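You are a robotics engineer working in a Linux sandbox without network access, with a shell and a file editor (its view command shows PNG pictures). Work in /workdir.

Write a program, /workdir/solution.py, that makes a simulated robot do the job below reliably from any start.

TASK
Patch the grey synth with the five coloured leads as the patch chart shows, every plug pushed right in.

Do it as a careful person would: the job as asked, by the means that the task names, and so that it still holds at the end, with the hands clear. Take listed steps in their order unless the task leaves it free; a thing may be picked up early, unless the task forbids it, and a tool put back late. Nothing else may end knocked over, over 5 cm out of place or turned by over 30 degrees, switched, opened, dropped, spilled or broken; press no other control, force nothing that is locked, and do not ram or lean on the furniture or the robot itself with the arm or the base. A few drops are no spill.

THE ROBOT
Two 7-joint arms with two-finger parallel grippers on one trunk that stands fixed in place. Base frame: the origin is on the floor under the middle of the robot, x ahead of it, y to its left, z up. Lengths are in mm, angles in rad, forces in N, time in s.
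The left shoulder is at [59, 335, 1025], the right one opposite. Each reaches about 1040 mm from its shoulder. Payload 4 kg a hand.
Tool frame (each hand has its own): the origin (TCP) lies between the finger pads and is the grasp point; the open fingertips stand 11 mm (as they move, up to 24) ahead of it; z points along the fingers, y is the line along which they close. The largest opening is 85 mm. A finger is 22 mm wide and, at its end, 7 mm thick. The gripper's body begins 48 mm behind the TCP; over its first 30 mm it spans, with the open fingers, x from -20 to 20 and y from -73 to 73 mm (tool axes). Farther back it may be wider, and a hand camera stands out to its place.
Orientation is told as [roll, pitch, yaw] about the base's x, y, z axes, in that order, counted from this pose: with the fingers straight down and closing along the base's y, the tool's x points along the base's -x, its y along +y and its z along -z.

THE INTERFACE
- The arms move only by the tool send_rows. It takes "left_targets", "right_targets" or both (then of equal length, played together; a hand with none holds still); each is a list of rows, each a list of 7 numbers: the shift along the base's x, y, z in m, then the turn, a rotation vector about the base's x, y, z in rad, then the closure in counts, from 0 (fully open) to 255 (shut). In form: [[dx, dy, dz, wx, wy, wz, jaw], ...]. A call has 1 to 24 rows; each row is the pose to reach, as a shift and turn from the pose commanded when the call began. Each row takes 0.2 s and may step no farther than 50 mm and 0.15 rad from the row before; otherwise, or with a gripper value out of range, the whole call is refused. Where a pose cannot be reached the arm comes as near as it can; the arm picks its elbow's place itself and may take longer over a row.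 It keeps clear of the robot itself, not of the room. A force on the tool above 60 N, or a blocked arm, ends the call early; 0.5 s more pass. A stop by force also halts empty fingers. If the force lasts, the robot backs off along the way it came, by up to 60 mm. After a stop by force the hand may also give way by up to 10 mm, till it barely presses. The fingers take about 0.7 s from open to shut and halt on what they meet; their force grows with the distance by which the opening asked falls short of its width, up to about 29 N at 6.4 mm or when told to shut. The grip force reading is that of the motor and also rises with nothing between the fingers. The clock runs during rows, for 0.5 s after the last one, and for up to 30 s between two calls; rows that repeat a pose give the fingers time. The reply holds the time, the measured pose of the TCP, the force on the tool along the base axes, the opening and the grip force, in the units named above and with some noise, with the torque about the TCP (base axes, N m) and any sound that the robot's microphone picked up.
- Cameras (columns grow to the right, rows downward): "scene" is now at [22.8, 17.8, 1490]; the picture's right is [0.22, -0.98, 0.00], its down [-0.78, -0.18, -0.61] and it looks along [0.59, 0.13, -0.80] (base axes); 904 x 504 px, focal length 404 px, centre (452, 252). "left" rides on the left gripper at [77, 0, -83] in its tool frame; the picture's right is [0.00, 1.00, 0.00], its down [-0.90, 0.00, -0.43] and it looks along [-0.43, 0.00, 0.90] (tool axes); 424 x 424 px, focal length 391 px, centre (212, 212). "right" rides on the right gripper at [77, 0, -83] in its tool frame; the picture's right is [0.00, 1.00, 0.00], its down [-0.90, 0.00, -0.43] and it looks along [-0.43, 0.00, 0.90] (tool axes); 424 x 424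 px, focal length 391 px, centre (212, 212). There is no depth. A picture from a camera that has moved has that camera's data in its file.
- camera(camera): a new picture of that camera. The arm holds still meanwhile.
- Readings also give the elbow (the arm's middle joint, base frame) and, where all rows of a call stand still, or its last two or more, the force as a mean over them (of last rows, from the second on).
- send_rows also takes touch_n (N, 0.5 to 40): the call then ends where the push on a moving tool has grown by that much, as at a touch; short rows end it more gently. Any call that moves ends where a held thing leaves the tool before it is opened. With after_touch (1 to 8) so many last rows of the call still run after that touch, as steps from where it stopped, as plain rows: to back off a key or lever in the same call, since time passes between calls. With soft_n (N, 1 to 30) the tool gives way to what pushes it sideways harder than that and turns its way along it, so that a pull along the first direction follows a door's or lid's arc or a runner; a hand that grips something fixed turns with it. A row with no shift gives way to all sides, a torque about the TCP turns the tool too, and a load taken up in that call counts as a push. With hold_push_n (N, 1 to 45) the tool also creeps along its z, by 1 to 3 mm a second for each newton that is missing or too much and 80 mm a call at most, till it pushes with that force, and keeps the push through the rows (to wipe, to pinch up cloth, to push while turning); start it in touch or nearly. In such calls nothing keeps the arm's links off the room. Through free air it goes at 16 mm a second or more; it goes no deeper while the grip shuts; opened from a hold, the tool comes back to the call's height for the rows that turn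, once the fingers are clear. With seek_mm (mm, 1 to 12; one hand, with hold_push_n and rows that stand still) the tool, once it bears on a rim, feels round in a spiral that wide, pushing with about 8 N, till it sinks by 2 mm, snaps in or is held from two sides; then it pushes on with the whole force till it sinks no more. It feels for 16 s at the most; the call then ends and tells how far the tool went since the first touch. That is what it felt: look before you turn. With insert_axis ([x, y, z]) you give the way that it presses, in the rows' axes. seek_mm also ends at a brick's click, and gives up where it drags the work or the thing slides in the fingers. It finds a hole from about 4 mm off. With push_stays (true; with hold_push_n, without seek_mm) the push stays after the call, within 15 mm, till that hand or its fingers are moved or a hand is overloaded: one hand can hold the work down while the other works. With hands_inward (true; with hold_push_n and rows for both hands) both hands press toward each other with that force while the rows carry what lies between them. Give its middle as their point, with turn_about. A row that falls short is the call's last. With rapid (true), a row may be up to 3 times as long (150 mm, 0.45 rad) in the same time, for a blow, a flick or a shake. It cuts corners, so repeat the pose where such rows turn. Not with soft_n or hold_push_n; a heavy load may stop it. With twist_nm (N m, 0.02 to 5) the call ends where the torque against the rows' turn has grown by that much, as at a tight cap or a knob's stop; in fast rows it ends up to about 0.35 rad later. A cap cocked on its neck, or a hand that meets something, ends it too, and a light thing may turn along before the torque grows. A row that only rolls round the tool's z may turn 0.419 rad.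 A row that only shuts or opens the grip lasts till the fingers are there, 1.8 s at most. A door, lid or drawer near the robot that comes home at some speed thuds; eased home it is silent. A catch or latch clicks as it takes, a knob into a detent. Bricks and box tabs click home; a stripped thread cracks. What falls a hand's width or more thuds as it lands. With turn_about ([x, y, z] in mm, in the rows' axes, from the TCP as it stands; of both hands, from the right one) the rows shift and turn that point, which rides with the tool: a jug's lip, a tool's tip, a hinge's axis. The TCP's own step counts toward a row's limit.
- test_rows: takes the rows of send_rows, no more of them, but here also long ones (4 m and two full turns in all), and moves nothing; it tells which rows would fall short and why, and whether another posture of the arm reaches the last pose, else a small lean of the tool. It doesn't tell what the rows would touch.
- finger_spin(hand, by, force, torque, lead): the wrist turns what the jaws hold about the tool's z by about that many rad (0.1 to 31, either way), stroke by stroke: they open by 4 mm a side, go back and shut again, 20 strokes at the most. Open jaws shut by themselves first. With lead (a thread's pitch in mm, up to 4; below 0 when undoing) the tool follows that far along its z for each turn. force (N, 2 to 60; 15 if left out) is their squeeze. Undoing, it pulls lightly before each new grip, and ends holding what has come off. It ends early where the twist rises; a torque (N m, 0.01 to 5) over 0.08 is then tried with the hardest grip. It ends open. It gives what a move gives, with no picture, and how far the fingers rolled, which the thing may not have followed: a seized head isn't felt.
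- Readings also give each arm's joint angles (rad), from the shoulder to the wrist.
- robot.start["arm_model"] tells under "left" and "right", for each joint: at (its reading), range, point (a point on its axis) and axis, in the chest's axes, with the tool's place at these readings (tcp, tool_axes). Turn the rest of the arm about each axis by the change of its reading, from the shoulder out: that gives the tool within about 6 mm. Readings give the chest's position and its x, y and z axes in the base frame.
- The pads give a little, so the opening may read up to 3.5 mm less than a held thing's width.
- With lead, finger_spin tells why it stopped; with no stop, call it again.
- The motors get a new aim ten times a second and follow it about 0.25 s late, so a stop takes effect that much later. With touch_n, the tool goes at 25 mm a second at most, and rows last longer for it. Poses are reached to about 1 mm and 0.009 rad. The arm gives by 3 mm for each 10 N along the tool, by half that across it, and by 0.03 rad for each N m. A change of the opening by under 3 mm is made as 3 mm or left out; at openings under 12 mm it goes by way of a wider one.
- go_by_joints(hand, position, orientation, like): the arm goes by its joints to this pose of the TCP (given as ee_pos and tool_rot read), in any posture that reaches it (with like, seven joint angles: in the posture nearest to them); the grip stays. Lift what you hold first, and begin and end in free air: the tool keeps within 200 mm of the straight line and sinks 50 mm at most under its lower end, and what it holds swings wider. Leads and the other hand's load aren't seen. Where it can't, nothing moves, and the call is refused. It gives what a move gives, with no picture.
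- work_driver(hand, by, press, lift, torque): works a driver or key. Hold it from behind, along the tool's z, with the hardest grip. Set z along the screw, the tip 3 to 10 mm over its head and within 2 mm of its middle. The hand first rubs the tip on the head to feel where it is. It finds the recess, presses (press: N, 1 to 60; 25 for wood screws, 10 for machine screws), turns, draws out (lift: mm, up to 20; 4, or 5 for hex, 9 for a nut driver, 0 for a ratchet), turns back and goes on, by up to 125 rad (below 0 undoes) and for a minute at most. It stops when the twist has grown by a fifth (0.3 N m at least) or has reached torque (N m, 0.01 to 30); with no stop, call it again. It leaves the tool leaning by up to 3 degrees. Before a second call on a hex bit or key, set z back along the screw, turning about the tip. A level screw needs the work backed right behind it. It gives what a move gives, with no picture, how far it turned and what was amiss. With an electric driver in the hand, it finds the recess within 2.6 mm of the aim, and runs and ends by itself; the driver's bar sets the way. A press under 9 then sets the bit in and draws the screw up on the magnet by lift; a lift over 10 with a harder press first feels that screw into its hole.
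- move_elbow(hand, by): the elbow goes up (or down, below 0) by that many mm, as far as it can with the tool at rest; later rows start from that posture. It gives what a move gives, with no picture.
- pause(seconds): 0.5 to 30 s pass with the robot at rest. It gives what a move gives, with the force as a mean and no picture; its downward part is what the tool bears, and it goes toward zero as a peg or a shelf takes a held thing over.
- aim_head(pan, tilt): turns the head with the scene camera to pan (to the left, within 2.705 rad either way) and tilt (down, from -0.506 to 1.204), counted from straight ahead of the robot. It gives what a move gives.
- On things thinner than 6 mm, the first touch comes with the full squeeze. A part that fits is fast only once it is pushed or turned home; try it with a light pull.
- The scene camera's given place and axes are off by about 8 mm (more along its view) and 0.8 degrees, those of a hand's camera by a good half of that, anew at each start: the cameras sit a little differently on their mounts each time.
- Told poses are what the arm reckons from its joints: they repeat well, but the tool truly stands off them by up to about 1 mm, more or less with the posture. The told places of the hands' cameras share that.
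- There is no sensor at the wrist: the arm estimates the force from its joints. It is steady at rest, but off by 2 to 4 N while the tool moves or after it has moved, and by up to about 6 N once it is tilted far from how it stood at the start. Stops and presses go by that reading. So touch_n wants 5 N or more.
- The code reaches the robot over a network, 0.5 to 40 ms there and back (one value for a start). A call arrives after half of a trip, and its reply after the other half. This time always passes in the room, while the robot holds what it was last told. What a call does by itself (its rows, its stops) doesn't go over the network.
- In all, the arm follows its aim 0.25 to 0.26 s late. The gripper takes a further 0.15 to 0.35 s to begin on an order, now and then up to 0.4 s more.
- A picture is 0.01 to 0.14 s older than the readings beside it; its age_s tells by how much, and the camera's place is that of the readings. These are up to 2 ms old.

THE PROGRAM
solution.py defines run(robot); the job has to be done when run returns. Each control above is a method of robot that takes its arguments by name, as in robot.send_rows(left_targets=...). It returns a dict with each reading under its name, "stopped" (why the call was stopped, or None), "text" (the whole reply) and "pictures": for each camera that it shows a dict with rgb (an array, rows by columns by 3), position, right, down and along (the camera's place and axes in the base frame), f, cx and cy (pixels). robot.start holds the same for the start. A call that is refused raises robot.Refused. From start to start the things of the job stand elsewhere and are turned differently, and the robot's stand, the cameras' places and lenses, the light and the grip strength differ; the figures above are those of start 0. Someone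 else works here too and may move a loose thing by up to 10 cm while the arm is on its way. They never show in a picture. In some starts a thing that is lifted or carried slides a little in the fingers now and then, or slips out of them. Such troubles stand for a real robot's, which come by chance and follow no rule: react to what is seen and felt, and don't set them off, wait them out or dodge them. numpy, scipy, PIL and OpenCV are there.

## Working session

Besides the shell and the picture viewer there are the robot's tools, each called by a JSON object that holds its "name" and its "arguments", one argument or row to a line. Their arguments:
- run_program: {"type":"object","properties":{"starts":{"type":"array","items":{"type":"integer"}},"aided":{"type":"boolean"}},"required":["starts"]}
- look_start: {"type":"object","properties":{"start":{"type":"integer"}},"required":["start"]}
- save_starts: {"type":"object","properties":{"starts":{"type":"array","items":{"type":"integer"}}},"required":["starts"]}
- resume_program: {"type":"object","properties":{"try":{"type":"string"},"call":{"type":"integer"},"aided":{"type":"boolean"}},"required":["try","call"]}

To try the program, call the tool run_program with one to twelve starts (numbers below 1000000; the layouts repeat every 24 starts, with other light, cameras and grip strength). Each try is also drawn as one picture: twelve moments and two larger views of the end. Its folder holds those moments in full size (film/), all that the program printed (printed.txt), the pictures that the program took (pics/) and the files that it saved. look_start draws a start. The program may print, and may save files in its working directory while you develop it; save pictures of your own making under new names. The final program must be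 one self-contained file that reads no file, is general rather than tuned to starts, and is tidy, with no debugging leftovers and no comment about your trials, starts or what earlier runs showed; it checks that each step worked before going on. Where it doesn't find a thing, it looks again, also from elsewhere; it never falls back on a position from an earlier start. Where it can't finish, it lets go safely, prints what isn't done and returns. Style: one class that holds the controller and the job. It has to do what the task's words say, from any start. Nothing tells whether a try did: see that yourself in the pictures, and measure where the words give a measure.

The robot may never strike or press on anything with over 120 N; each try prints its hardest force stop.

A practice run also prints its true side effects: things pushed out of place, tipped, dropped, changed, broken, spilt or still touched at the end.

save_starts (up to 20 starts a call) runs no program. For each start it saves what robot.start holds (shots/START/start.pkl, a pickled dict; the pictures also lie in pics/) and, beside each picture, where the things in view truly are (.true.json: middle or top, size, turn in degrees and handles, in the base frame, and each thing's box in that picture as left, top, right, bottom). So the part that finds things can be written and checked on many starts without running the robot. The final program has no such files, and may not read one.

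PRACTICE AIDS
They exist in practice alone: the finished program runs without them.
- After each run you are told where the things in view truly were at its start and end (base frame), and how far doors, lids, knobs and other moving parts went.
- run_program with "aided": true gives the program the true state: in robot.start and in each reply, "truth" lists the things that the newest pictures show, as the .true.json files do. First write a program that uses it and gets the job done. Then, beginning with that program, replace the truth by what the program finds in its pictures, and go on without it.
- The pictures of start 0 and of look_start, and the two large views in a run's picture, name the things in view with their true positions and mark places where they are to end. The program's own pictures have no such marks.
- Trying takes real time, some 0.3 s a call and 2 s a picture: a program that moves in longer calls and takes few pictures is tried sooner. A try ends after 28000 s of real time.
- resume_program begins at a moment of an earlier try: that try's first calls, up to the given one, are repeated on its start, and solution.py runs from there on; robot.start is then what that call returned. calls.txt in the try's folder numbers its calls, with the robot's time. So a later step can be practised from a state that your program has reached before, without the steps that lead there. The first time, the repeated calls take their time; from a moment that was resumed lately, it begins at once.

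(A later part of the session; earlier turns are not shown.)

```bash
cd /workdir && wc -l src/*.py && cat src/a_head.py src/b_move.py
```

```text
  258 src/a_head.py
  153 src/b_move.py
  224 src/c_see.py
   97 src/d_map.py
  222 src/e_plan.py
  334 src/f_act.py
   53 src/z_dbg.py
 1341 total
"""Patches the synth as its chart shows, one plug at a time, with the left hand.

Lengths are in mm, angles in rad. A hand pose is [x, y, z, yaw, roll, tilt]: the camera side of the
hand faces the heading yaw, the fingers point ahead by tilt, and the hand leans to its right by roll.
Places at the synth are (u, d, h): right of the panel's middle, in front of it and over the table.
"""
from contextlib import suppress
from functools import cache
from itertools import permutations
from types import SimpleNamespace

import cv2
import numpy as np
from scipy import ndimage
from scipy.optimize import least_squares
from scipy.spatial import KDTree
from scipy.spatial.transform import Rotation

TABLE = 730.0
UP = np.array([0.0, 0.0, 1.0])

# The hand, in its tool frame.
TCP = np.zeros(3)
LENS = np.array([77.0, 0.0, -83.0])
FINGER_REACH, FINGER_HALF_WIDTH = 23.5, 11.0
FINGERTIP = np.array([0.0, 0.0, FINGER_REACH])
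OPEN, FOR_PLUG, FOR_CORD, SHUT = 0, 196, 214, 255
# Cross-sections (z, x from, x to, half-width in y) of the nearly shut hand and wrist, and of the camera.
HAND_SECTIONS = ((23, -11, 11, 18), (0, -13, 13, 25), (-26, -16, 16, 41), (-62, -16, 16, 64), (-90, -36, 36, 46),
                 (-140, -42, 42, 42), (-160, -48, 80, 50), (-360, -48, 48, 55))
CAMERA_SECTIONS = ((-72, 55, 102, 24), (-115, 55, 112, 24))
# Ways to take a plug, the best first: the hand's tilt, and how far ahead of the plug's middle the fingers reach.
GRIPS = ((0.26, 9.0), (0.26, 4.0), (0.39, 5.0), (0.52, 6.0))
CORD_GRIPS = ((0.0, 11.0), (0.26, 16.0))
LEAN = np.radians(30)

# The left arm: how near and far its wrist can be from the shoulder, and the room that its elbow needs.
SHOULDER, WRIST = np.array([59.0, 335.0, 1025.0]), np.array([0.0, 0.0, -309.0])
WRIST_RANGE, ELBOW_RADIUS, HEAD_ROOM = (260.0, 712.0), 75.0, 170.0
AMPLE, MM_A_RAD = 65.0, 200.0     # a posture's margin that is enough, and what a joint's angle counts for in it
HOME, HOME_POSTURE = np.array([520.0, 200.0, 1010.0, 0.0, 0.0, 0.15]), np.array([0.3, 0.3, 0.0, 1.7, 0.0, 1.0, -0.3])
PARKED = np.array([360.0, 340.0, 1120.0, 0.0, 0.0, 0.0])      # clear of the work and of the head camera's view

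# The synth. Jacks 0 to 6 are the upper row and 7 to 13 the lower one, each from the left.
SYNTH_HALF_WIDTH, SYNTH_DEPTH, SYNTH_HEIGHT = 158.0, 99.0, 100.0
JACKS = np.array([(-123.5 + 38 * k + 19 * row, 0, 72.5 - 35 * row) for row in (0, 1) for k in range(7)])

# How unsure the panel's x, y and yaw and the hand camera's seat are: at first, and once they have been measured.
UNKNOWN, SHIFTED = np.array([20, 20, 0.1] + [8] * 3 + [0.016] * 3), np.array([4, 4, 0.01] + [0] * 6)

# The chart draws the panel enlarged on a leaning card, its upper jacks at this height.
CHART_SCALE, CHART_LEAN, CHART_HEIGHT = 1.3, np.radians(30), 125.0

# A plug, along its axis from its middle.
PIN_TIP, BARREL_FRONT, BARREL_BACK, BOOT_END = 27.0, 13.0, -17.0, -27.0
PLUG_RADIUS, CORD_RADIUS, PIN_LENGTH = 6.0, 1.45, PIN_TIP - BARREL_FRONT

# A lead that is held by one plug: the height at which it hangs free, and where the tip of the other one then is.
HANG_HEIGHT, HANG_TILT = 360.0, 0.5
HANGS_BEHIND, HANGS_BELOW = 85.0, 315.0
LEASH = 225.0           # how far from the cord's end at a jack its other end may be laid

CARRY_HEIGHT, TOW_HEIGHT = 95.0, 18.0
TOW_LIMIT = 320.0       # the least x to which a cord is towed
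SNAG_FORCE = 8.0
PUSH_FORCE = 24.0       # more would shift the synth
SAG = 1.2               # how far the pin's tip dips under a light push
# Where the pin feels for a jack (right, up), and the dips that a plug may have in the fingers.
PROBES = sorted(((1.8 * column, 2.0 * row + column % 2) for column in range(-2, 3) for row in range(-4, 4)),
                key=lambda offset: np.hypot(1.5 * offset[0], offset[1] - 0.3))[:27]
DIPS = (0.0, 0.13, -0.1, 0.26)
ROOM = 18.0             # free space that the fingers need beside a plug's axis
ROUNDS = 60
# Where the table is mapped from: how far to either side, in front of the panel and up.
SURVEYS = ((190, 90, 370), (270, 190, 370), (260, 10, 330), (110, 130, 280))

# Hue, its tolerance and the saturation of the coloured leads.
HUES = {'red': (2, 14, 0.66), 'yellow': (46, 11, 0.72), 'green': (130, 35, 0.44), 'blue': (219, 20, 0.60)}
COLOURS = (*HUES, 'white')


def ahead(yaw):
    """The level unit vector with that heading."""
    return np.array([np.cos(yaw), np.sin(yaw), 0.0])


def hand_axes(yaw, roll, tilt):
    """The tool's axes, as columns."""
    return Rotation.from_euler('ZXY', [yaw, roll, -tilt]).as_matrix() * [1, -1, -1]


def nearest_turn(angle, reference):
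    """The same direction as angle, within half a turn of reference."""
    return reference + (angle - reference + np.pi) % (2 * np.pi) - np.pi


def shifted(pose, point):
    """A hand's pose, told for another point of its tool frame."""
    return np.r_[pose[:3] + hand_axes(*pose[3:]) @ point, pose[3:]]


def tool_frames(poses, point=TCP, step=45.0):
    """The tool's places and axes, a row apart, that take a point of it through the poses."""
    poses = np.array(poses, float)
    path = [poses[0]]
    for stop in poses[1:]:
        turn = np.abs(stop[3:] - path[-1][3:]).sum()
        way = np.linalg.norm(stop[:3] - path[-1][:3]) + turn * np.linalg.norm(point)
        path += list(np.linspace(path[-1], stop, 2 + int(max(way / step, turn / 0.14)))[1:])
    return [(pose[:3] - hand_axes(*pose[3:]) @ point, hand_axes(*pose[3:])) for pose in path]


def grid(*ranges):
    """All combinations of the given values, one to a row."""
    return np.stack(np.meshgrid(*ranges, indexing='ij'), -1).reshape(-1, len(ranges)).astype(float)


def batches(rows, size=10000):
    return np.array_split(rows, 1 + len(rows) // size)


def span(half, step):
    return np.arange(-half, half + step / 2, step)


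def placed(points, poses):
    """Points (ahead, left, ...) of a thing at each of its poses (x, y, yaw): poses by points by coordinates."""
    points, poses = np.asarray(points, float), np.atleast_2d(poses)
    cos, sin = np.cos(poses[:, 2:3]), np.sin(poses[:, 2:3])
    result = np.repeat(points[None], len(poses), 0)
    result[..., 0] = poses[:, 0:1] + cos * points[:, 0] - sin * points[:, 1]
    result[..., 1] = poses[:, 1:2] + sin * points[:, 0] + cos * points[:, 1]
    return result


def relative(points, pose):
    """How far ahead and to the left of a pose (x, y, yaw) the points are."""
    return placed(points[:, :2] - pose[:2], [0, 0, -pose[2]])[0].T


def polyline(*corners, step=4.0):
    """Points along the straight lines from corner to corner."""
    return np.concatenate([np.linspace(a, b, 2 + int(np.linalg.norm(np.subtract(b, a)) / step))
                           for a, b in zip(corners, corners[1:])])


def heading(offsets):
    return np.arctan2(offsets[..., 1], offsets[..., 0])


def risk(room, doubt):
    """The chance that the fingers find too little room, where so much is expected."""
    return 1 / (1 + np.exp((room - ROOM) / doubt))


def cheapest(options):
    """Of some pairs of a cost and a choice, the one that costs least."""
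    return min(options, key=lambda option: option[0], default=(np.inf, None))


def unit(vector):
    return vector / np.linalg.norm(vector)


def hand_outline():
    """Points along the edges of the hand, in its tool frame."""
    return np.concatenate([polyline(*[(section[x], y * section[3], section[0]) for section in sections], step=12)
                           for sections in (HAND_SECTIONS, CAMERA_SECTIONS) for x in (1, 2) for y in (-1, 0, 1)])


@cache
def lean_for(jack, filled):
    """The roll with which the hand passes the plugs in the filled jacks round a jack; None if there is none."""
    u, _, h = (JACKS[list(filled - {jack})] - JACKS[jack]).T
    z, _, _, half_width = np.transpose(HAND_SECTIONS)
    for lean in (0, LEAN, -LEAN):
        aside, up = u * np.cos(lean) - h * np.sin(lean), u * np.sin(lean) + h * np.cos(lean)
        if (np.abs(aside) > PLUG_RADIUS + np.interp(up, FINGER_REACH - 2 - z, half_width, left=-np.inf)).all():
            return lean
    return None


def camera_pose(x, y, z, yaw, tilt):
    """The hand's pose that has its camera at a place."""
    return shifted(np.array([x, y, z, yaw, 0, tilt]), -LENS)


def table_grasp(pose, tilt, front):
    """The hand's pose with its fingertips just over the table, reaching to front ahead of a pose (x, y, yaw)."""
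    low = FINGER_REACH * np.cos(tilt) + FINGER_HALF_WIDTH * np.sin(tilt)
    fore = FINGER_REACH * np.sin(tilt) + FINGER_HALF_WIDTH * np.cos(tilt)
    yaw = nearest_turn(pose[2], heading(pose[:2] - SHOULDER[:2]) + 0.25)
    return np.r_[np.r_[pose[:2], TABLE + low + 0.8] + ahead(yaw) * (front - fore), yaw, 0, tilt]


def held(pose, grasp):
    """A plug at a pose (x, y, yaw) on the table as a grasp holds it: its tip in the tool frame and the hand's tilt."""
    tip = np.r_[pose[:2], TABLE + PLUG_RADIUS] + PIN_TIP * ahead(grasp[3])
    return SimpleNamespace(tip=(tip - grasp[:3]) @ hand_axes(*grasp[3:]) * [1, 0, 1], tilt=grasp[5])


def tip_in(grip):
    """Where in the tool frame a grip holds the tip of a plug."""
    return held(np.zeros(3), table_grasp(np.zeros(3), *grip)).tip


def sample(image, pixels):
    """The image's values at pixels (..., column and row); zero outside it."""
    return ndimage.map_coordinates(image, np.moveaxis(pixels[..., ::-1], -1, 0), order=1)


def tints(rgb):
    """For each coloured lead, how well each pixel fits its colour, from 0 to 1; then hue and saturation."""
    hue, saturation, value = cv2.split(cv2.cvtColor(rgb / np.float32(255), cv2.COLOR_RGB2HSV))
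    saturation = saturation * value / (value + 0.05)
    fits = {}
    for colour, (middle, tolerance, full) in HUES.items():
        off = np.abs((hue - middle + 180) % 360 - 180)
        fits[colour] = np.clip((saturation / full - 0.2) / 0.65, 0, 1) * np.clip(3 - 2.5 * off / tolerance, 0, 1)
    return fits, hue, saturation


def bright_strips(light, tinted, known):
    """How much each pixel of a map looks like part of a bright thing that is no wider than a plug, from 0 to 1."""
    light = cv2.GaussianBlur(light, (0, 0), 0.8)
    usual = ndimage.percentile_filter(np.where(known, light, np.median(light[known]))[2::5, 2::5], 70, 11)
    bare = np.where(cv2.dilate(tinted, np.ones((5, 5))) < 0.4, light, cv2.resize(usual, light.shape[::-1]))
    ground = cv2.morphologyEx(np.where(known, bare, np.float32(255)), cv2.MORPH_OPEN,
                              cv2.getStructuringElement(cv2.MORPH_ELLIPSE, (17, 17)))
    return np.clip((light / (ground + 1) - 1.14) / 0.26, 0, 1)


class Patcher:
    """Finds the synth, reads its chart, and patches it lead by lead."""

    def __init__(self, robot):
        self.robot = robot
        self.state = robot.start
        self.jaw = OPEN
        self.yaw = 0.0                # the hand's last yaw, which tells which way round it has turned
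        self.mount = np.zeros(6)      # how the hand camera truly sits: shift and turn in its own axes
        self.panel = None             # x, y and yaw of the foot of the panel's middle
        self.chart = None             # x, y and yaw of the drawing on the chart
        self.patch = {}               # colour: its two jacks
        self.filled = {}              # jack: colour
        self.proud = []               # the jacks whose plugs stood out when last looked at
        self.checked = True           # whether the synth and its plugs are known to be as noted
        self.popped = False           # whether a plug was heard coming out since they were looked at
        self.wall = SHOULDER[1] + 120     # the y of the wall on the left; taken as close till it is seen
        self.edge = None              # the x of the table's front edge
        self.offsets = [SAG / 2 * UP]     # from jacks as seen to where the pin was best aimed
        self.map = None
        self.attempts = []            # (colour, place) of each plug or cord that has been tried for
        self.drapes = []              # (colour, place) from which each lead has been let down
        self.setbacks = dict.fromkeys(COLOURS, 0)     # how often each lead had to be laid out or was not found
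        self.presses = [0] * len(JACKS)               # how often the plug in each jack has been pressed again
        self.outline = hand_outline()

    # ------------------------------------------------------------------ moving

    def tool(self, hand='left'):
        """The measured place and axes of a tool."""
        turn = Rotation.from_euler('xyz', self.state[hand + '_tool_rot']).as_matrix()
        return np.array(self.state[hand + '_ee_pos'], float), turn * [-1, 1, -1]

    def pose(self, point=TCP):
        """The left hand's pose, told for a point of its tool frame."""
        place, axes = self.tool()
        yaw, roll, pitch = Rotation.from_matrix(axes * [1, -1, -1]).as_euler('ZXY')
        return np.r_[place + axes @ point, nearest_turn(yaw, self.yaw), roll, -pitch]

    def send(self, rows, **options):
        """Sends rows of a shift and a turn to the left hand, which keeps its grip."""
        self.state = self.robot.send_rows(left_targets=[[*map(float, row), self.jaw] for row in rows], **options)
        self.yaw = self.pose()[3]
        self.popped |= self.heard('pop')

    def heard(self, sound):
        return any(line.startswith('heard') and sound in line for line in self.state['text'].splitlines())

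    def travel(self, *stops, point=TCP, step=45.0, rest=1, **options):
        """Takes a point of the tool through the poses given. Tells whether it arrived."""
        frames = tool_frames([self.pose(point), *stops], point, step)
        frames += frames[-1:] * rest
        while len(frames) > 1:
            if len(self.safe_part(frames[:21])) < len(frames[:21]):
                self.state = self.robot.move_elbow(hand='left', by=150)
            (place, axes), *following = self.safe_part(frames[:21])
            if not following:
                return False
            self.send([np.r_[(p - place) / 1000, Rotation.from_matrix(a @ axes.T).as_rotvec()] for p, a in following],
                      **options)
            if self.state['stopped'] or np.linalg.norm(self.tool()[0] - following[-1][0]) > 12:
                return False
            frames = frames[len(following):]
        miss = self.pose(point) - stops[-1]
        return np.linalg.norm(miss[:3]) < 4 and np.linalg.norm(miss[3:]) < 0.04

    def settle(self, pose, point=TCP):
        """Takes out what little is left between the measured pose and the one wanted. Tells whether it is little."""
        for _ in range(2):
            miss = self.pose(point) - pose
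            if np.linalg.norm(miss[:3]) > 3:
                return False
            if np.linalg.norm(miss[:3]) > 0.4 or np.linalg.norm(miss[3:]) > 0.006:
                self.travel(pose, point=point, step=5)
        return np.linalg.norm((self.pose(point) - pose)[:3]) < 2.5

    def nudge(self, shift, step=2.5, rest=2):
        """Shifts the commanded pose, which differs from the measured one while the hand pushes."""
        count = 1 + int(np.linalg.norm(shift) / step)
        self.send([np.r_[np.asarray(shift) * min(k / count, 1) / 1000, 0, 0, 0] for k in range(1, count + rest + 1)])

    def set_jaw(self, jaw):
        """Moves the fingers and gives their opening."""
        self.jaw = jaw
        self.send([np.zeros(6)] * 2)
        return self.state['left_grip_width']

    def force(self):
        return np.array(self.state['left_wrist_force'], float)

    def posture(self):
        return np.array([self.state['left_joint angles']], float)

    def arm(self, postures):
        """For each row of joint angles: the joints' places and axes, and the tool's place and axes."""
        model = self.robot.start['arm_model']['left']
        turn = np.tile(np.transpose(self.state['chest axes']), (len(postures), 1, 1))
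        shift, joints, spins = self.state['chest position'], [], []
        for point, axis, angles in zip(model['point'], model['axis'], (postures - model['at']).T):
            joints.append(turn @ point + shift)
            spins.append(turn @ axis)
            turn = Rotation.from_rotvec(spins[-1] * angles[:, None]).as_matrix() @ turn
            shift = joints[-1] - turn @ point
        tool = turn @ np.transpose(model['tool_axes'])
        return np.stack(joints, 1), np.stack(spins, 1), turn @ model['tcp'] + shift, tool

    def foresee(self, postures, frames):
        """What becomes of each posture at each of the tool frames, which the arm follows by the least joint motion."""
        course = []
        for place, axes in frames:
            for _ in range(2):
                joints, spins, tcp, tool = self.arm(postures)
                effects = np.concatenate([np.cross(spins, tcp[:, None] - joints) / 1000, spins], 2)
                miss = np.c_[(place - tcp) / 1000, Rotation.from_matrix(axes @ tool.transpose(0, 2, 1)).as_rotvec()]
                damped = effects.transpose(0, 2, 1) @ effects + 2e-4 * np.eye(6)
                postures = postures + (effects @ np.linalg.solve(damped, miss[..., None]))[..., 0]
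            course.append(postures)
        return np.array(course)

    def margins(self, postures):
        """How far each posture keeps the elbow from the wall and the head, and the joints from their ends."""
        low, high = np.transpose(self.robot.start['arm_model']['left']['range'])
        x, y, _ = self.arm(postures.reshape(-1, 7))[0][:, 3].T.reshape(3, *postures.shape[:-1])
        return np.minimum.reduce([self.wall - ELBOW_RADIUS - y, np.hypot(x, y) - HEAD_ROOM,
                                  MM_A_RAD * np.minimum(postures - low, high - postures).min(-1)])

    def safe_part(self, frames):
        """The first tool frames, as far as the arm keeps its margins."""
        margins = self.margins(self.foresee(self.posture(), frames))[:, 0]
        return frames[:np.cumprod(margins > min(margins[0] - 2, 0)).sum()]

    def ease(self, postures, frames):
        """The least margin of each posture along the frames; also from a straight wrist, where it would flip."""
        course = self.foresee(postures, frames)
        return np.minimum(self.margins(course), MM_A_RAD * np.abs(course[..., 5])).min(0)

    def best_posture(self, pose, *then):
        """Of the postures at a pose that the arm can swing to, the best for the poses to follow, and its ease."""
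        guesses = HOME_POSTURE + np.outer(span(1.8, 0.15), [0.7, 0, 1, 0, -0.3, 0, 0])
        postures = self.foresee(guesses, tool_frames([HOME] * 3 + [pose] * 3))[-1]
        flipped = postures * [1, 1, 1, 1, 1, -1, 1] + np.pi * np.array([0, 0, 0, 0, 1, 0, 1])
        postures = nearest_turn(np.r_[postures, flipped], 0)
        swings = np.linspace(self.posture(), postures, 12)[1:]
        _, _, places, axes = self.arm(swings.reshape(-1, 7))
        hands = (places[:, None] + self.outline[::4] @ axes.transpose(0, 2, 1)).reshape(*swings.shape[:2], -1, 3)
        free = ((hands[..., 1] < self.wall - 4) & (hands[..., 2] > min(TABLE + 115, pose[2] - 45))).all((0, 2))
        free &= self.margins(swings).min(0) >= min(self.margins(self.posture())[0], 0)
        free &= np.abs(postures[:, [0, 2]]).max(1) < np.pi / 2      # the elbow stays in front
        scores = np.minimum(self.ease(postures, tool_frames([pose, *then])), AMPLE) - 4 * np.abs(postures[:, 4])
        scores[~free] = -np.inf
        return postures[scores.argmax()], scores.max()

    def swing(self, pose, posture):
        """Takes the hand to a pose by the joints."""
        turn = Rotation.from_matrix(hand_axes(*pose[3:]) * [-1, 1, -1]).as_euler('xyz')
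        self.state = self.robot.go_by_joints(hand='left', position=pose[:3].tolist(), orientation=turn.tolist(),
                                             like=posture.tolist())
        self.yaw = pose[3]

    def fly(self, pose, *then):
        """Takes the empty hand to a pose, if need be in a new posture that suits the poses to follow."""
        as_it_is = self.ease(self.posture(), tool_frames([self.pose(), pose, *then]))[0]
        if as_it_is < AMPLE - 15:
            posture, score = self.best_posture(pose, *then)
            self.note('   posture', round(as_it_is), '->', round(max(score, -999)), posture)
            if score > as_it_is:
                with suppress(self.robot.Refused):
                    self.swing(pose, posture)
        return self.travel(pose, rest=3)

    def clear_the_stage(self):
        """Parks the right hand and takes the left one home, where its camera is on the far side."""
        shift = (np.array([380, -400, 1120]) - self.tool('right')[0]) / 1000
        count = 1 + int(np.linalg.norm(shift) / 0.045)
        self.state = self.robot.send_rows(
            right_targets=[[*map(float, shift * k / count), 0, 0, 0, OPEN] for k in range(1, count + 1)])
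        self.travel(np.r_[HOME[:3], self.pose()[3:]])
        self.swing(HOME, HOME_POSTURE)
```

```bash
cd /workdir && cat src/f_act.py
```

```text
    # ------------------------------------------------------------------ handling a plug

    def look_closely(self, grasp, way, point):
        """Maps the table afresh from over a grasp, with the arm ready to take a point of the tool along a way."""
        station = (*grasp[:2], TABLE + 230, grasp[3], 0.35)
        if not self.reaches(camera_pose(*station)):
            station = (max(grasp[0], 450), np.clip(grasp[1], -130, self.wall - 70), TABLE + 230, 0, 0.2)
        self.draw_map(*self.look_from(station, then=[grasp, *(shifted(pose, -point) for pose in way)]), fresh=0.35)

    def grip(self, grasp, jaw):
        """Comes down on a grasp and shuts the fingers. Gives their opening, or 0 if something is in the way."""
        self.set_jaw(jaw)
        over = grasp + np.r_[20 * UP, 0, 0, 0]
        if not self.travel(np.r_[over[:2], self.pose()[2], over[3:]], over, step=20, rest=2):
            return 0
        self.settle(over)
        before = self.force()
        arrived = self.travel(grasp, step=6, rest=2)
        self.note('down', self.pose() - grasp, self.force() - before)
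        on_a_cord = (self.force() - before)[2] > 6 or self.pose()[2] > grasp[2] + 1.8
        if not arrived or on_a_cord and jaw == FOR_PLUG:
            return 0
        if jaw == FOR_CORD and not on_a_cord:
            self.nudge(-1.5 * UP)     # a cord is so thin that the fingertips have to touch the table
        self.set_jaw(SHUT)
        return self.set_jaw(SHUT)

    def let_go(self):
        """Opens the fingers a little and leaves the way they point, till the hand is high over everything."""
        if self.jaw == SHUT:
            self.set_jaw(FOR_PLUG)
            self.set_jaw(FOR_PLUG)
        for _ in range(3):
            here = self.pose()
            away = here + np.r_[-self.tool()[1][:, 2] * np.clip(TABLE + 135 - here[2], 0, 110), 0, 0, 0]
            if self.travel(away, np.r_[away[:2], max(here[2], TABLE + 190), here[3], 0, here[5]], step=25):
                return

    def carry(self, *stops, point=TCP):
        """Like travel, but slowly and minding the force, lest something that has caught shift the synth."""
        for index, stop in enumerate(stops, 1):
            self.travel(stop, point=point, step=15, rest=2 * (index == len(stops)), touch_n=SNAG_FORCE)
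            if (self.state['stopped'] or self.state['left_grip_width'] < 1
                    or np.linalg.norm((self.pose(point) - stop)[:3]) > 6):
                self.note('   stalled', self.force(), self.state['left_grip_width'])
                return False
        return True

    def lifting(self, start):
        """The poses by which a lead is lifted from a hand pose till it hangs free in front of the synth."""
        u, d, _ = self.local(start[:3])
        top = self.at([u, np.clip(d, 100, 130), HANG_HEIGHT])
        top[:2] = max(top[0], 450), np.clip(top[1], -80, self.wall - 70)
        return [np.r_[start[:2], TABLE + CARRY_HEIGHT, start[3:]], np.r_[top, 0, 0, HANG_TILT]]

    def in_front(self, jack):
        """The pose of a plug's tip from which the hand looks at a jack."""
        return self.facing(JACKS[jack, 0], 55, CARRY_HEIGHT + 10, 0.42)

    def way_to(self, jack, start, landing):
        """The poses of a plug's tip from the table to the front of a jack.

        With a landing path the whole lead is lifted, and draped over the others so that its second plug lies free.
        """
        way = self.lifting(start)
        return [*(way + landing if landing else way[:1]), self.in_front(jack)]

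    def deliver(self, colour, hold, jack, landing, start):
        """Carries a plug to its jack and pushes it home; if that fails, lays it down at the start of its way."""
        if landing:
            self.drapes.append((colour, landing[0]))
        if self.carry(*self.way_to(jack, self.pose(hold.tip), landing), point=hold.tip) and self.insert(hold, jack):
            self.filled[jack] = colour
            self.checked &= len(self.filled) < 2 * len(COLOURS)
        else:
            self.put_back(start, hold.tip)

    def put_back(self, start, tip):
        """Lowers the plug, if it is still in the hand, to a pose of its tip on the table."""
        here = self.pose(tip)
        if self.state['left_grip_width'] < PLUG_RADIUS:
            return
        over = [np.r_[pose[:2], max(here[2], TABLE + CARRY_HEIGHT), pose[3:]] for pose in (here, start)]
        if np.linalg.norm(here[:2] - start[:2]) > 15:
            self.travel(*over, point=tip, step=15)
        self.travel(start + np.r_[20 * UP, 0, 0, 0], point=tip, step=15)
        self.carry(start + np.r_[4 * UP, 0, 0, 0], point=tip)

    def lean_at(self, jack):
        return lean_for(jack, frozenset(self.filled))

    def jack_axes(self, jack):
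        """The directions into a jack, and to the right and up as the hand leans there."""
        return hand_axes(self.panel[2], self.lean_at(jack), 0) * [1, 1, -1]

    def jack_pose(self, jack, tilt, *offset):
        """The hand's pose, told for the pin's tip, at an offset along a jack's axes."""
        place = self.at(JACKS[jack]) + np.median(self.offsets, 0) + self.jack_axes(jack) @ offset
        return np.r_[place, self.panel[2], self.lean_at(jack), tilt]

    def depth(self, tip, jack):
        """How far the tip of the pin is past a jack's mouth."""
        return (self.pose(tip)[:3] - self.at(JACKS[jack])) @ ahead(self.panel[2])

    def rock(self, tip):
        """Rocks the pushing hand about the pin, which frees one that binds in its jack."""
        _, axes = self.tool()
        swings = np.sin(np.arange(1, 9) * np.pi / 4)
        turns = [*np.outer(0.07 * swings, axes[:, 1]), *np.outer(0.04 * swings, axes[:, 2]), np.zeros(3)]
        self.send([np.r_[0, 0, 0, turn] for turn in turns], turn_about=(axes @ tip - 8 * ahead(self.panel[2])).tolist())

    def push_home(self, tip, jack, pushed, unloaded, snapped=False):
        """Pushes and rocks a plug on from the depth commanded so far, and eases off. Tells whether it snapped in.

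        The snap comes a little before the end, so the push lasts till the plug goes no deeper.
        """
        forward, _, up = self.jack_axes(jack).T
        way, depth = forward + 0.08 * up, self.depth(tip, jack)
        for target in np.repeat((12, 16, 19.5, 22, 25, 28), 2):
            if target == pushed:
                self.rock(tip)
            else:
                self.nudge((target - pushed) * way)
            pushed, before, depth = target, depth, self.depth(tip, jack)
            self.note(' push', pushed, (self.pose(tip)[:3] - self.at(JACKS[jack])) @ self.jack_axes(jack), self.force() - unloaded, 'SNAP' * self.heard('snap'))
            snapped |= self.heard('snap') and depth > PIN_LENGTH - 6
            home = snapped and pushed > depth + 4 and depth < before + 0.5
            jammed = depth < pushed / 2 - 1.5 or (unloaded - self.force()) @ forward > PUSH_FORCE
            if home or jammed or depth > PIN_LENGTH + 3:
                break
        self.nudge((depth + 1 - pushed) * way, step=4)
        return snapped

    def feel_for(self, hold, jack):
        """Probes till the pin enters a jack. Gives the force before that and the pin's offset; None if it doesn't."""
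        forward, _, up = self.jack_axes(jack).T
        for right, high in PROBES:
            aim = self.jack_pose(jack, hold.tilt, -4, right, high)
            self.travel(aim, point=hold.tip, step=3, rest=2)
            if self.state['left_grip_width'] < PLUG_RADIUS or not self.settle(aim, hold.tip):
                self.note('   unsettled', self.pose(hold.tip) - aim)
                return None
            unloaded = self.force()
            self.nudge(11 * forward)
            self.note(' probe', right, high, round(hold.tilt, 2), (self.pose(hold.tip)[:3] - self.at(JACKS[jack])) @ self.jack_axes(jack), self.force() - unloaded, 'roll', round(aim[4], 2))
            if (depth := self.depth(hold.tip, jack)) > 3:
                return unloaded, self.pose(hold.tip)[:3] - self.at(JACKS[jack]) - depth * forward + SAG * up
            self.nudge(-11 * forward, step=4)
        return None

    def insert(self, hold, jack):
        """From in front of a jack, pushes the plug home; else ends there again.

        If the pin jams in the mouth, the hand sweeps any cord down from the jack and tilts for a dip of the plug.
        """
        forward, _, up = self.jack_axes(jack).T
        level, dips, sweep = hold.tilt, list(DIPS), [(-12, 0, 0)]
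        while dips:
            hold.tilt = level + dips.pop(0)
            self.checked = self.follow_panel(self.look())
            over = self.jack_pose(jack, hold.tilt, -14, 0, CARRY_HEIGHT + 5 - JACKS[jack, 2])
            if not self.checked:
                return False
            entered = (self.carry(over, *(self.jack_pose(jack, hold.tilt, *offset) for offset in sweep), point=hold.tip)
                       and self.feel_for(hold, jack))
            if entered:
                unloaded, offset = entered
                if self.push_home(hold.tip, jack, 7, unloaded):
                    self.offsets.append(offset)
                    return True
                shift = offset - np.median(self.offsets, 0)
                hold.tip, sweep = hold.tip - shift @ self.tool()[1], [(-6, 0, 15), (-6, 0, -14), (-6, 0, 0)]
                dips.sort(key=lambda dip: abs(dip - shift @ up / PIN_LENGTH))
            self.nudge(-max(self.depth(hold.tip, jack) + 14, 0) * forward, step=4)
            if not (self.travel(over, self.in_front(jack), point=hold.tip, step=12, rest=3) and entered):
                break
        self.checked = False
        return False

    def grip_at_jack(self, jack, out=0.0, then=()):
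        """Grips a plug that stands in a jack, that far out. Gives its tip and tilt in the hand; None if it has none."""
        grip = next(iter(self.grips_at(jack, self.filled)), None)
        if grip is None:
            return None
        over, on = (self.jack_pose(jack, grip[0], PIN_LENGTH - out, 0, height) for height in (50, 0))
        high = over + np.r_[90 * UP, 0, 0, 0]
        hold, self.jaw = SimpleNamespace(tip=tip_in(grip), tilt=grip[0]), FOR_PLUG
        if not (self.fly(*(shifted(pose, -hold.tip) for pose in (high, on, *then)))
                and self.travel(over, point=hold.tip, step=25) and self.carry(on, point=hold.tip)):
            return None
        hold.unloaded = self.force()
        self.set_jaw(SHUT)
        return hold if abs(self.set_jaw(SHUT) - 2 * PLUG_RADIUS) < 2 else None

    def press_in(self, jack, out):
        """Pushes home a plug that stands that far out of its jack; one that is nearly in won't snap again."""
        self.presses[jack] += 1
        if hold := self.grip_at_jack(jack, out):
            self.push_home(hold.tip, jack, PIN_LENGTH - out, hold.unloaded, snapped=out < 5)
        self.let_go()

    def unplug(self, hold, jack):
        """Draws the plug in the hand out of its jack and clear of the others. Tells whether it came."""
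        forward, popped, self.checked = ahead(self.panel[2]), self.popped, False
        for _ in range(8):
            self.nudge(-3 * forward)
            self.note(' pull', self.depth(hold.tip, jack), self.force() - hold.unloaded)
            if (self.force() - hold.unloaded) @ forward > PUSH_FORCE:
                self.nudge((PIN_LENGTH - self.depth(hold.tip, jack) + 7) * forward)
                return False
        self.popped = popped
        del self.filled[jack]
        return True

    def drape_again(self, colour):
        """Takes a lead's first plug out and back by another way, as the fingers can't get at its second one."""
        _, jack, landing = self.plan([colour])
        self.note('==', colour, 'again', jack, self.local(landing[0][:3]).round())
        hold = self.grip_at_jack(jack, then=self.way_to(jack, self.in_front(jack), landing))
        if hold and self.unplug(hold, jack):
            self.carry(self.jack_pose(jack, hold.tilt, -18, 0, CARRY_HEIGHT - JACKS[jack, 2]), point=hold.tip)
            self.deliver(colour, hold, jack, landing, self.facing(JACKS[jack, 0], 180, PLUG_RADIUS, hold.tilt))
        self.let_go()

    def lay_out(self, colour):
        """Tows a lead whose plugs the fingers can't get at by its cord, to where they can. Tells whether it did."""
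        self.setbacks[colour] += 1
        self.note('==', colour, 'lay')
        if not (rough := self.tow_for(colour)):
            return False
        self.attempts.append((colour, rough[0]))
        self.look_closely(rough[0], rough[1:], TCP)
        way = self.tow_for(colour, near=rough[0])
        self.note('pinch at', self.uv(rough[0][[0, 1, 3]]), way and self.uv(way[0][[0, 1, 3]]), rough[0][5])
        if pinched := bool(way) and abs(self.grip(way[0], FOR_CORD) - 2 * CORD_RADIUS) < 2:
            self.note('tow', self.state['left_grip_width'], *(self.local(p[:3])[:2].round() for p in way))
            self.carry(*way[1:])
        self.let_go()
        return pinched

    # ------------------------------------------------------------------ the job

    def check_panel(self):
        """Sees where the synth is and which plugs are in, and presses any that stands out."""
        places = np.array([-110, 0, 125])
        for _ in range(2):
            views = self.look_from(*[self.panel_station(u, self.panel[2]) for u in places])
            if self.follow_panel(*views):
                break
            self.find_panel()
        empty = {jack for view in views for jack in self.sight_jacks(view)}
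        self.filled = {jack: colour for jack, colour in self.filled.items() if jack not in empty}
        outs = {jack: self.stands_out(views[np.abs(places - JACKS[jack, 0]).argmin()], jack) for jack in self.filled}
        self.note('inspect', *(f'{self.filled[jack][0]}{jack}:{out:.1f}' for jack, out in outs.items()))
        self.proud = [jack for jack, out in outs.items() if out > (3 if self.presses[jack] else 1.5)]
        self.checked, self.popped = True, False
        for jack in self.proud:
            if self.presses[jack] < 2:
                self.press_in(jack, outs[jack])
                self.checked = False

    def place(self, plug, jack, landing):
        """Takes a plug to its jack, if a close look bears out that the fingers have room for it."""
        self.note('==', plug.colour, jack, self.uv(plug.pose), 'room', round(self.room_at(plug)), 'landing', landing and self.local(landing[0][:3]).round())
        grips = self.grips_at(jack, self.filled)
        grasp = self.grasp_for(plug.pose, grips)
        hold = held(plug.pose, grasp)
        way = self.way_to(jack, shifted(grasp, hold.tip), landing)
        self.look_closely(grasp, [*way, self.jack_pose(jack, hold.tilt, PIN_LENGTH, 0, 0)], hold.tip)
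        found = [other for other in self.ready_plugs(plug.colour, grips)
                 if np.linalg.norm((other.pose - plug.pose)[:2]) < 35 and np.cos((other.pose - plug.pose)[2]) > 0.8]
        self.note('close', [(self.uv(other.pose), round(other.score, 2), round(self.room_at(other))) for other in self.loose_plugs(plug.colour)], len(found))
        self.attempts.append((plug.colour, plug.pose))
        if found:
            closer = self.grasp_for(found[0].pose, grips)
            closer[3] = nearest_turn(closer[3], grasp[3])
            if abs(self.grip(closer, FOR_PLUG) - 2 * PLUG_RADIUS) < 2:
                self.note('shut', self.state['left_grip_width'])
                hold = held(found[0].pose, self.pose())
                self.deliver(plug.colour, hold, jack, landing, self.pose(hold.tip))
            self.let_go()

    def next_step(self):
        """The lead to deal with next, its jack and, if both its plugs are loose, the path that lays down the other."""
        for colour in COLOURS:
            if len(empty := self.empty_jacks(colour)) == 1:
                return colour, *empty, None
        return self.plan([colour for colour in COLOURS if self.empty_jacks(colour)])

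    def advance(self, searched):
        """Does what the map calls for. Tells whether that may have moved a lead."""
        colour, jack, landing = self.next_step()
        if plugs := self.ready_plugs(colour, self.grips_at(jack, self.filled)):
            self.place(plugs[0], jack, landing)
            return True
        if not (searched or self.loose_plugs(colour)):
            return False
        if landing:
            return self.lay_out(colour)
        self.drape_again(colour)
        return True

    def patch_all(self):
        """Returns once all the plugs are in and have been looked over."""
        self.clear_the_stage()
        self.patch = self.find_patch(self.find_panel())
        self.note('panel', self.panel, self.mount, 'wall', round(self.wall), 'edge', round(self.edge), self.patch)
        searches = 0
        for _ in range(ROUNDS):
            if self.popped or not self.checked:
                self.check_panel()
            elif len(self.filled) == 2 * len(COLOURS):
                return
            elif not self.survey(searches % len(SURVEYS)):
                self.note('no jacks seen')
                self.checked, searches = False, searches + 1
            else:
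                searches = 0 if self.advance(searched=searches > 0) else searches + 1
        raise RuntimeError('too many attempts failed')

    def run(self):
        try:
            self.patch_all()
        except (RuntimeError, self.robot.Refused) as trouble:
            print(f'Stopped: {trouble}.')
        for colour in COLOURS:
            if sum(plug == colour and jack not in self.proud for jack, plug in self.filled.items()) < 2:
                print(f'Not done: the {colour} lead has a plug that is not right in.')
        self.let_go()
        self.fly(PARKED)


def run(robot):
    Patcher(robot).run()
```

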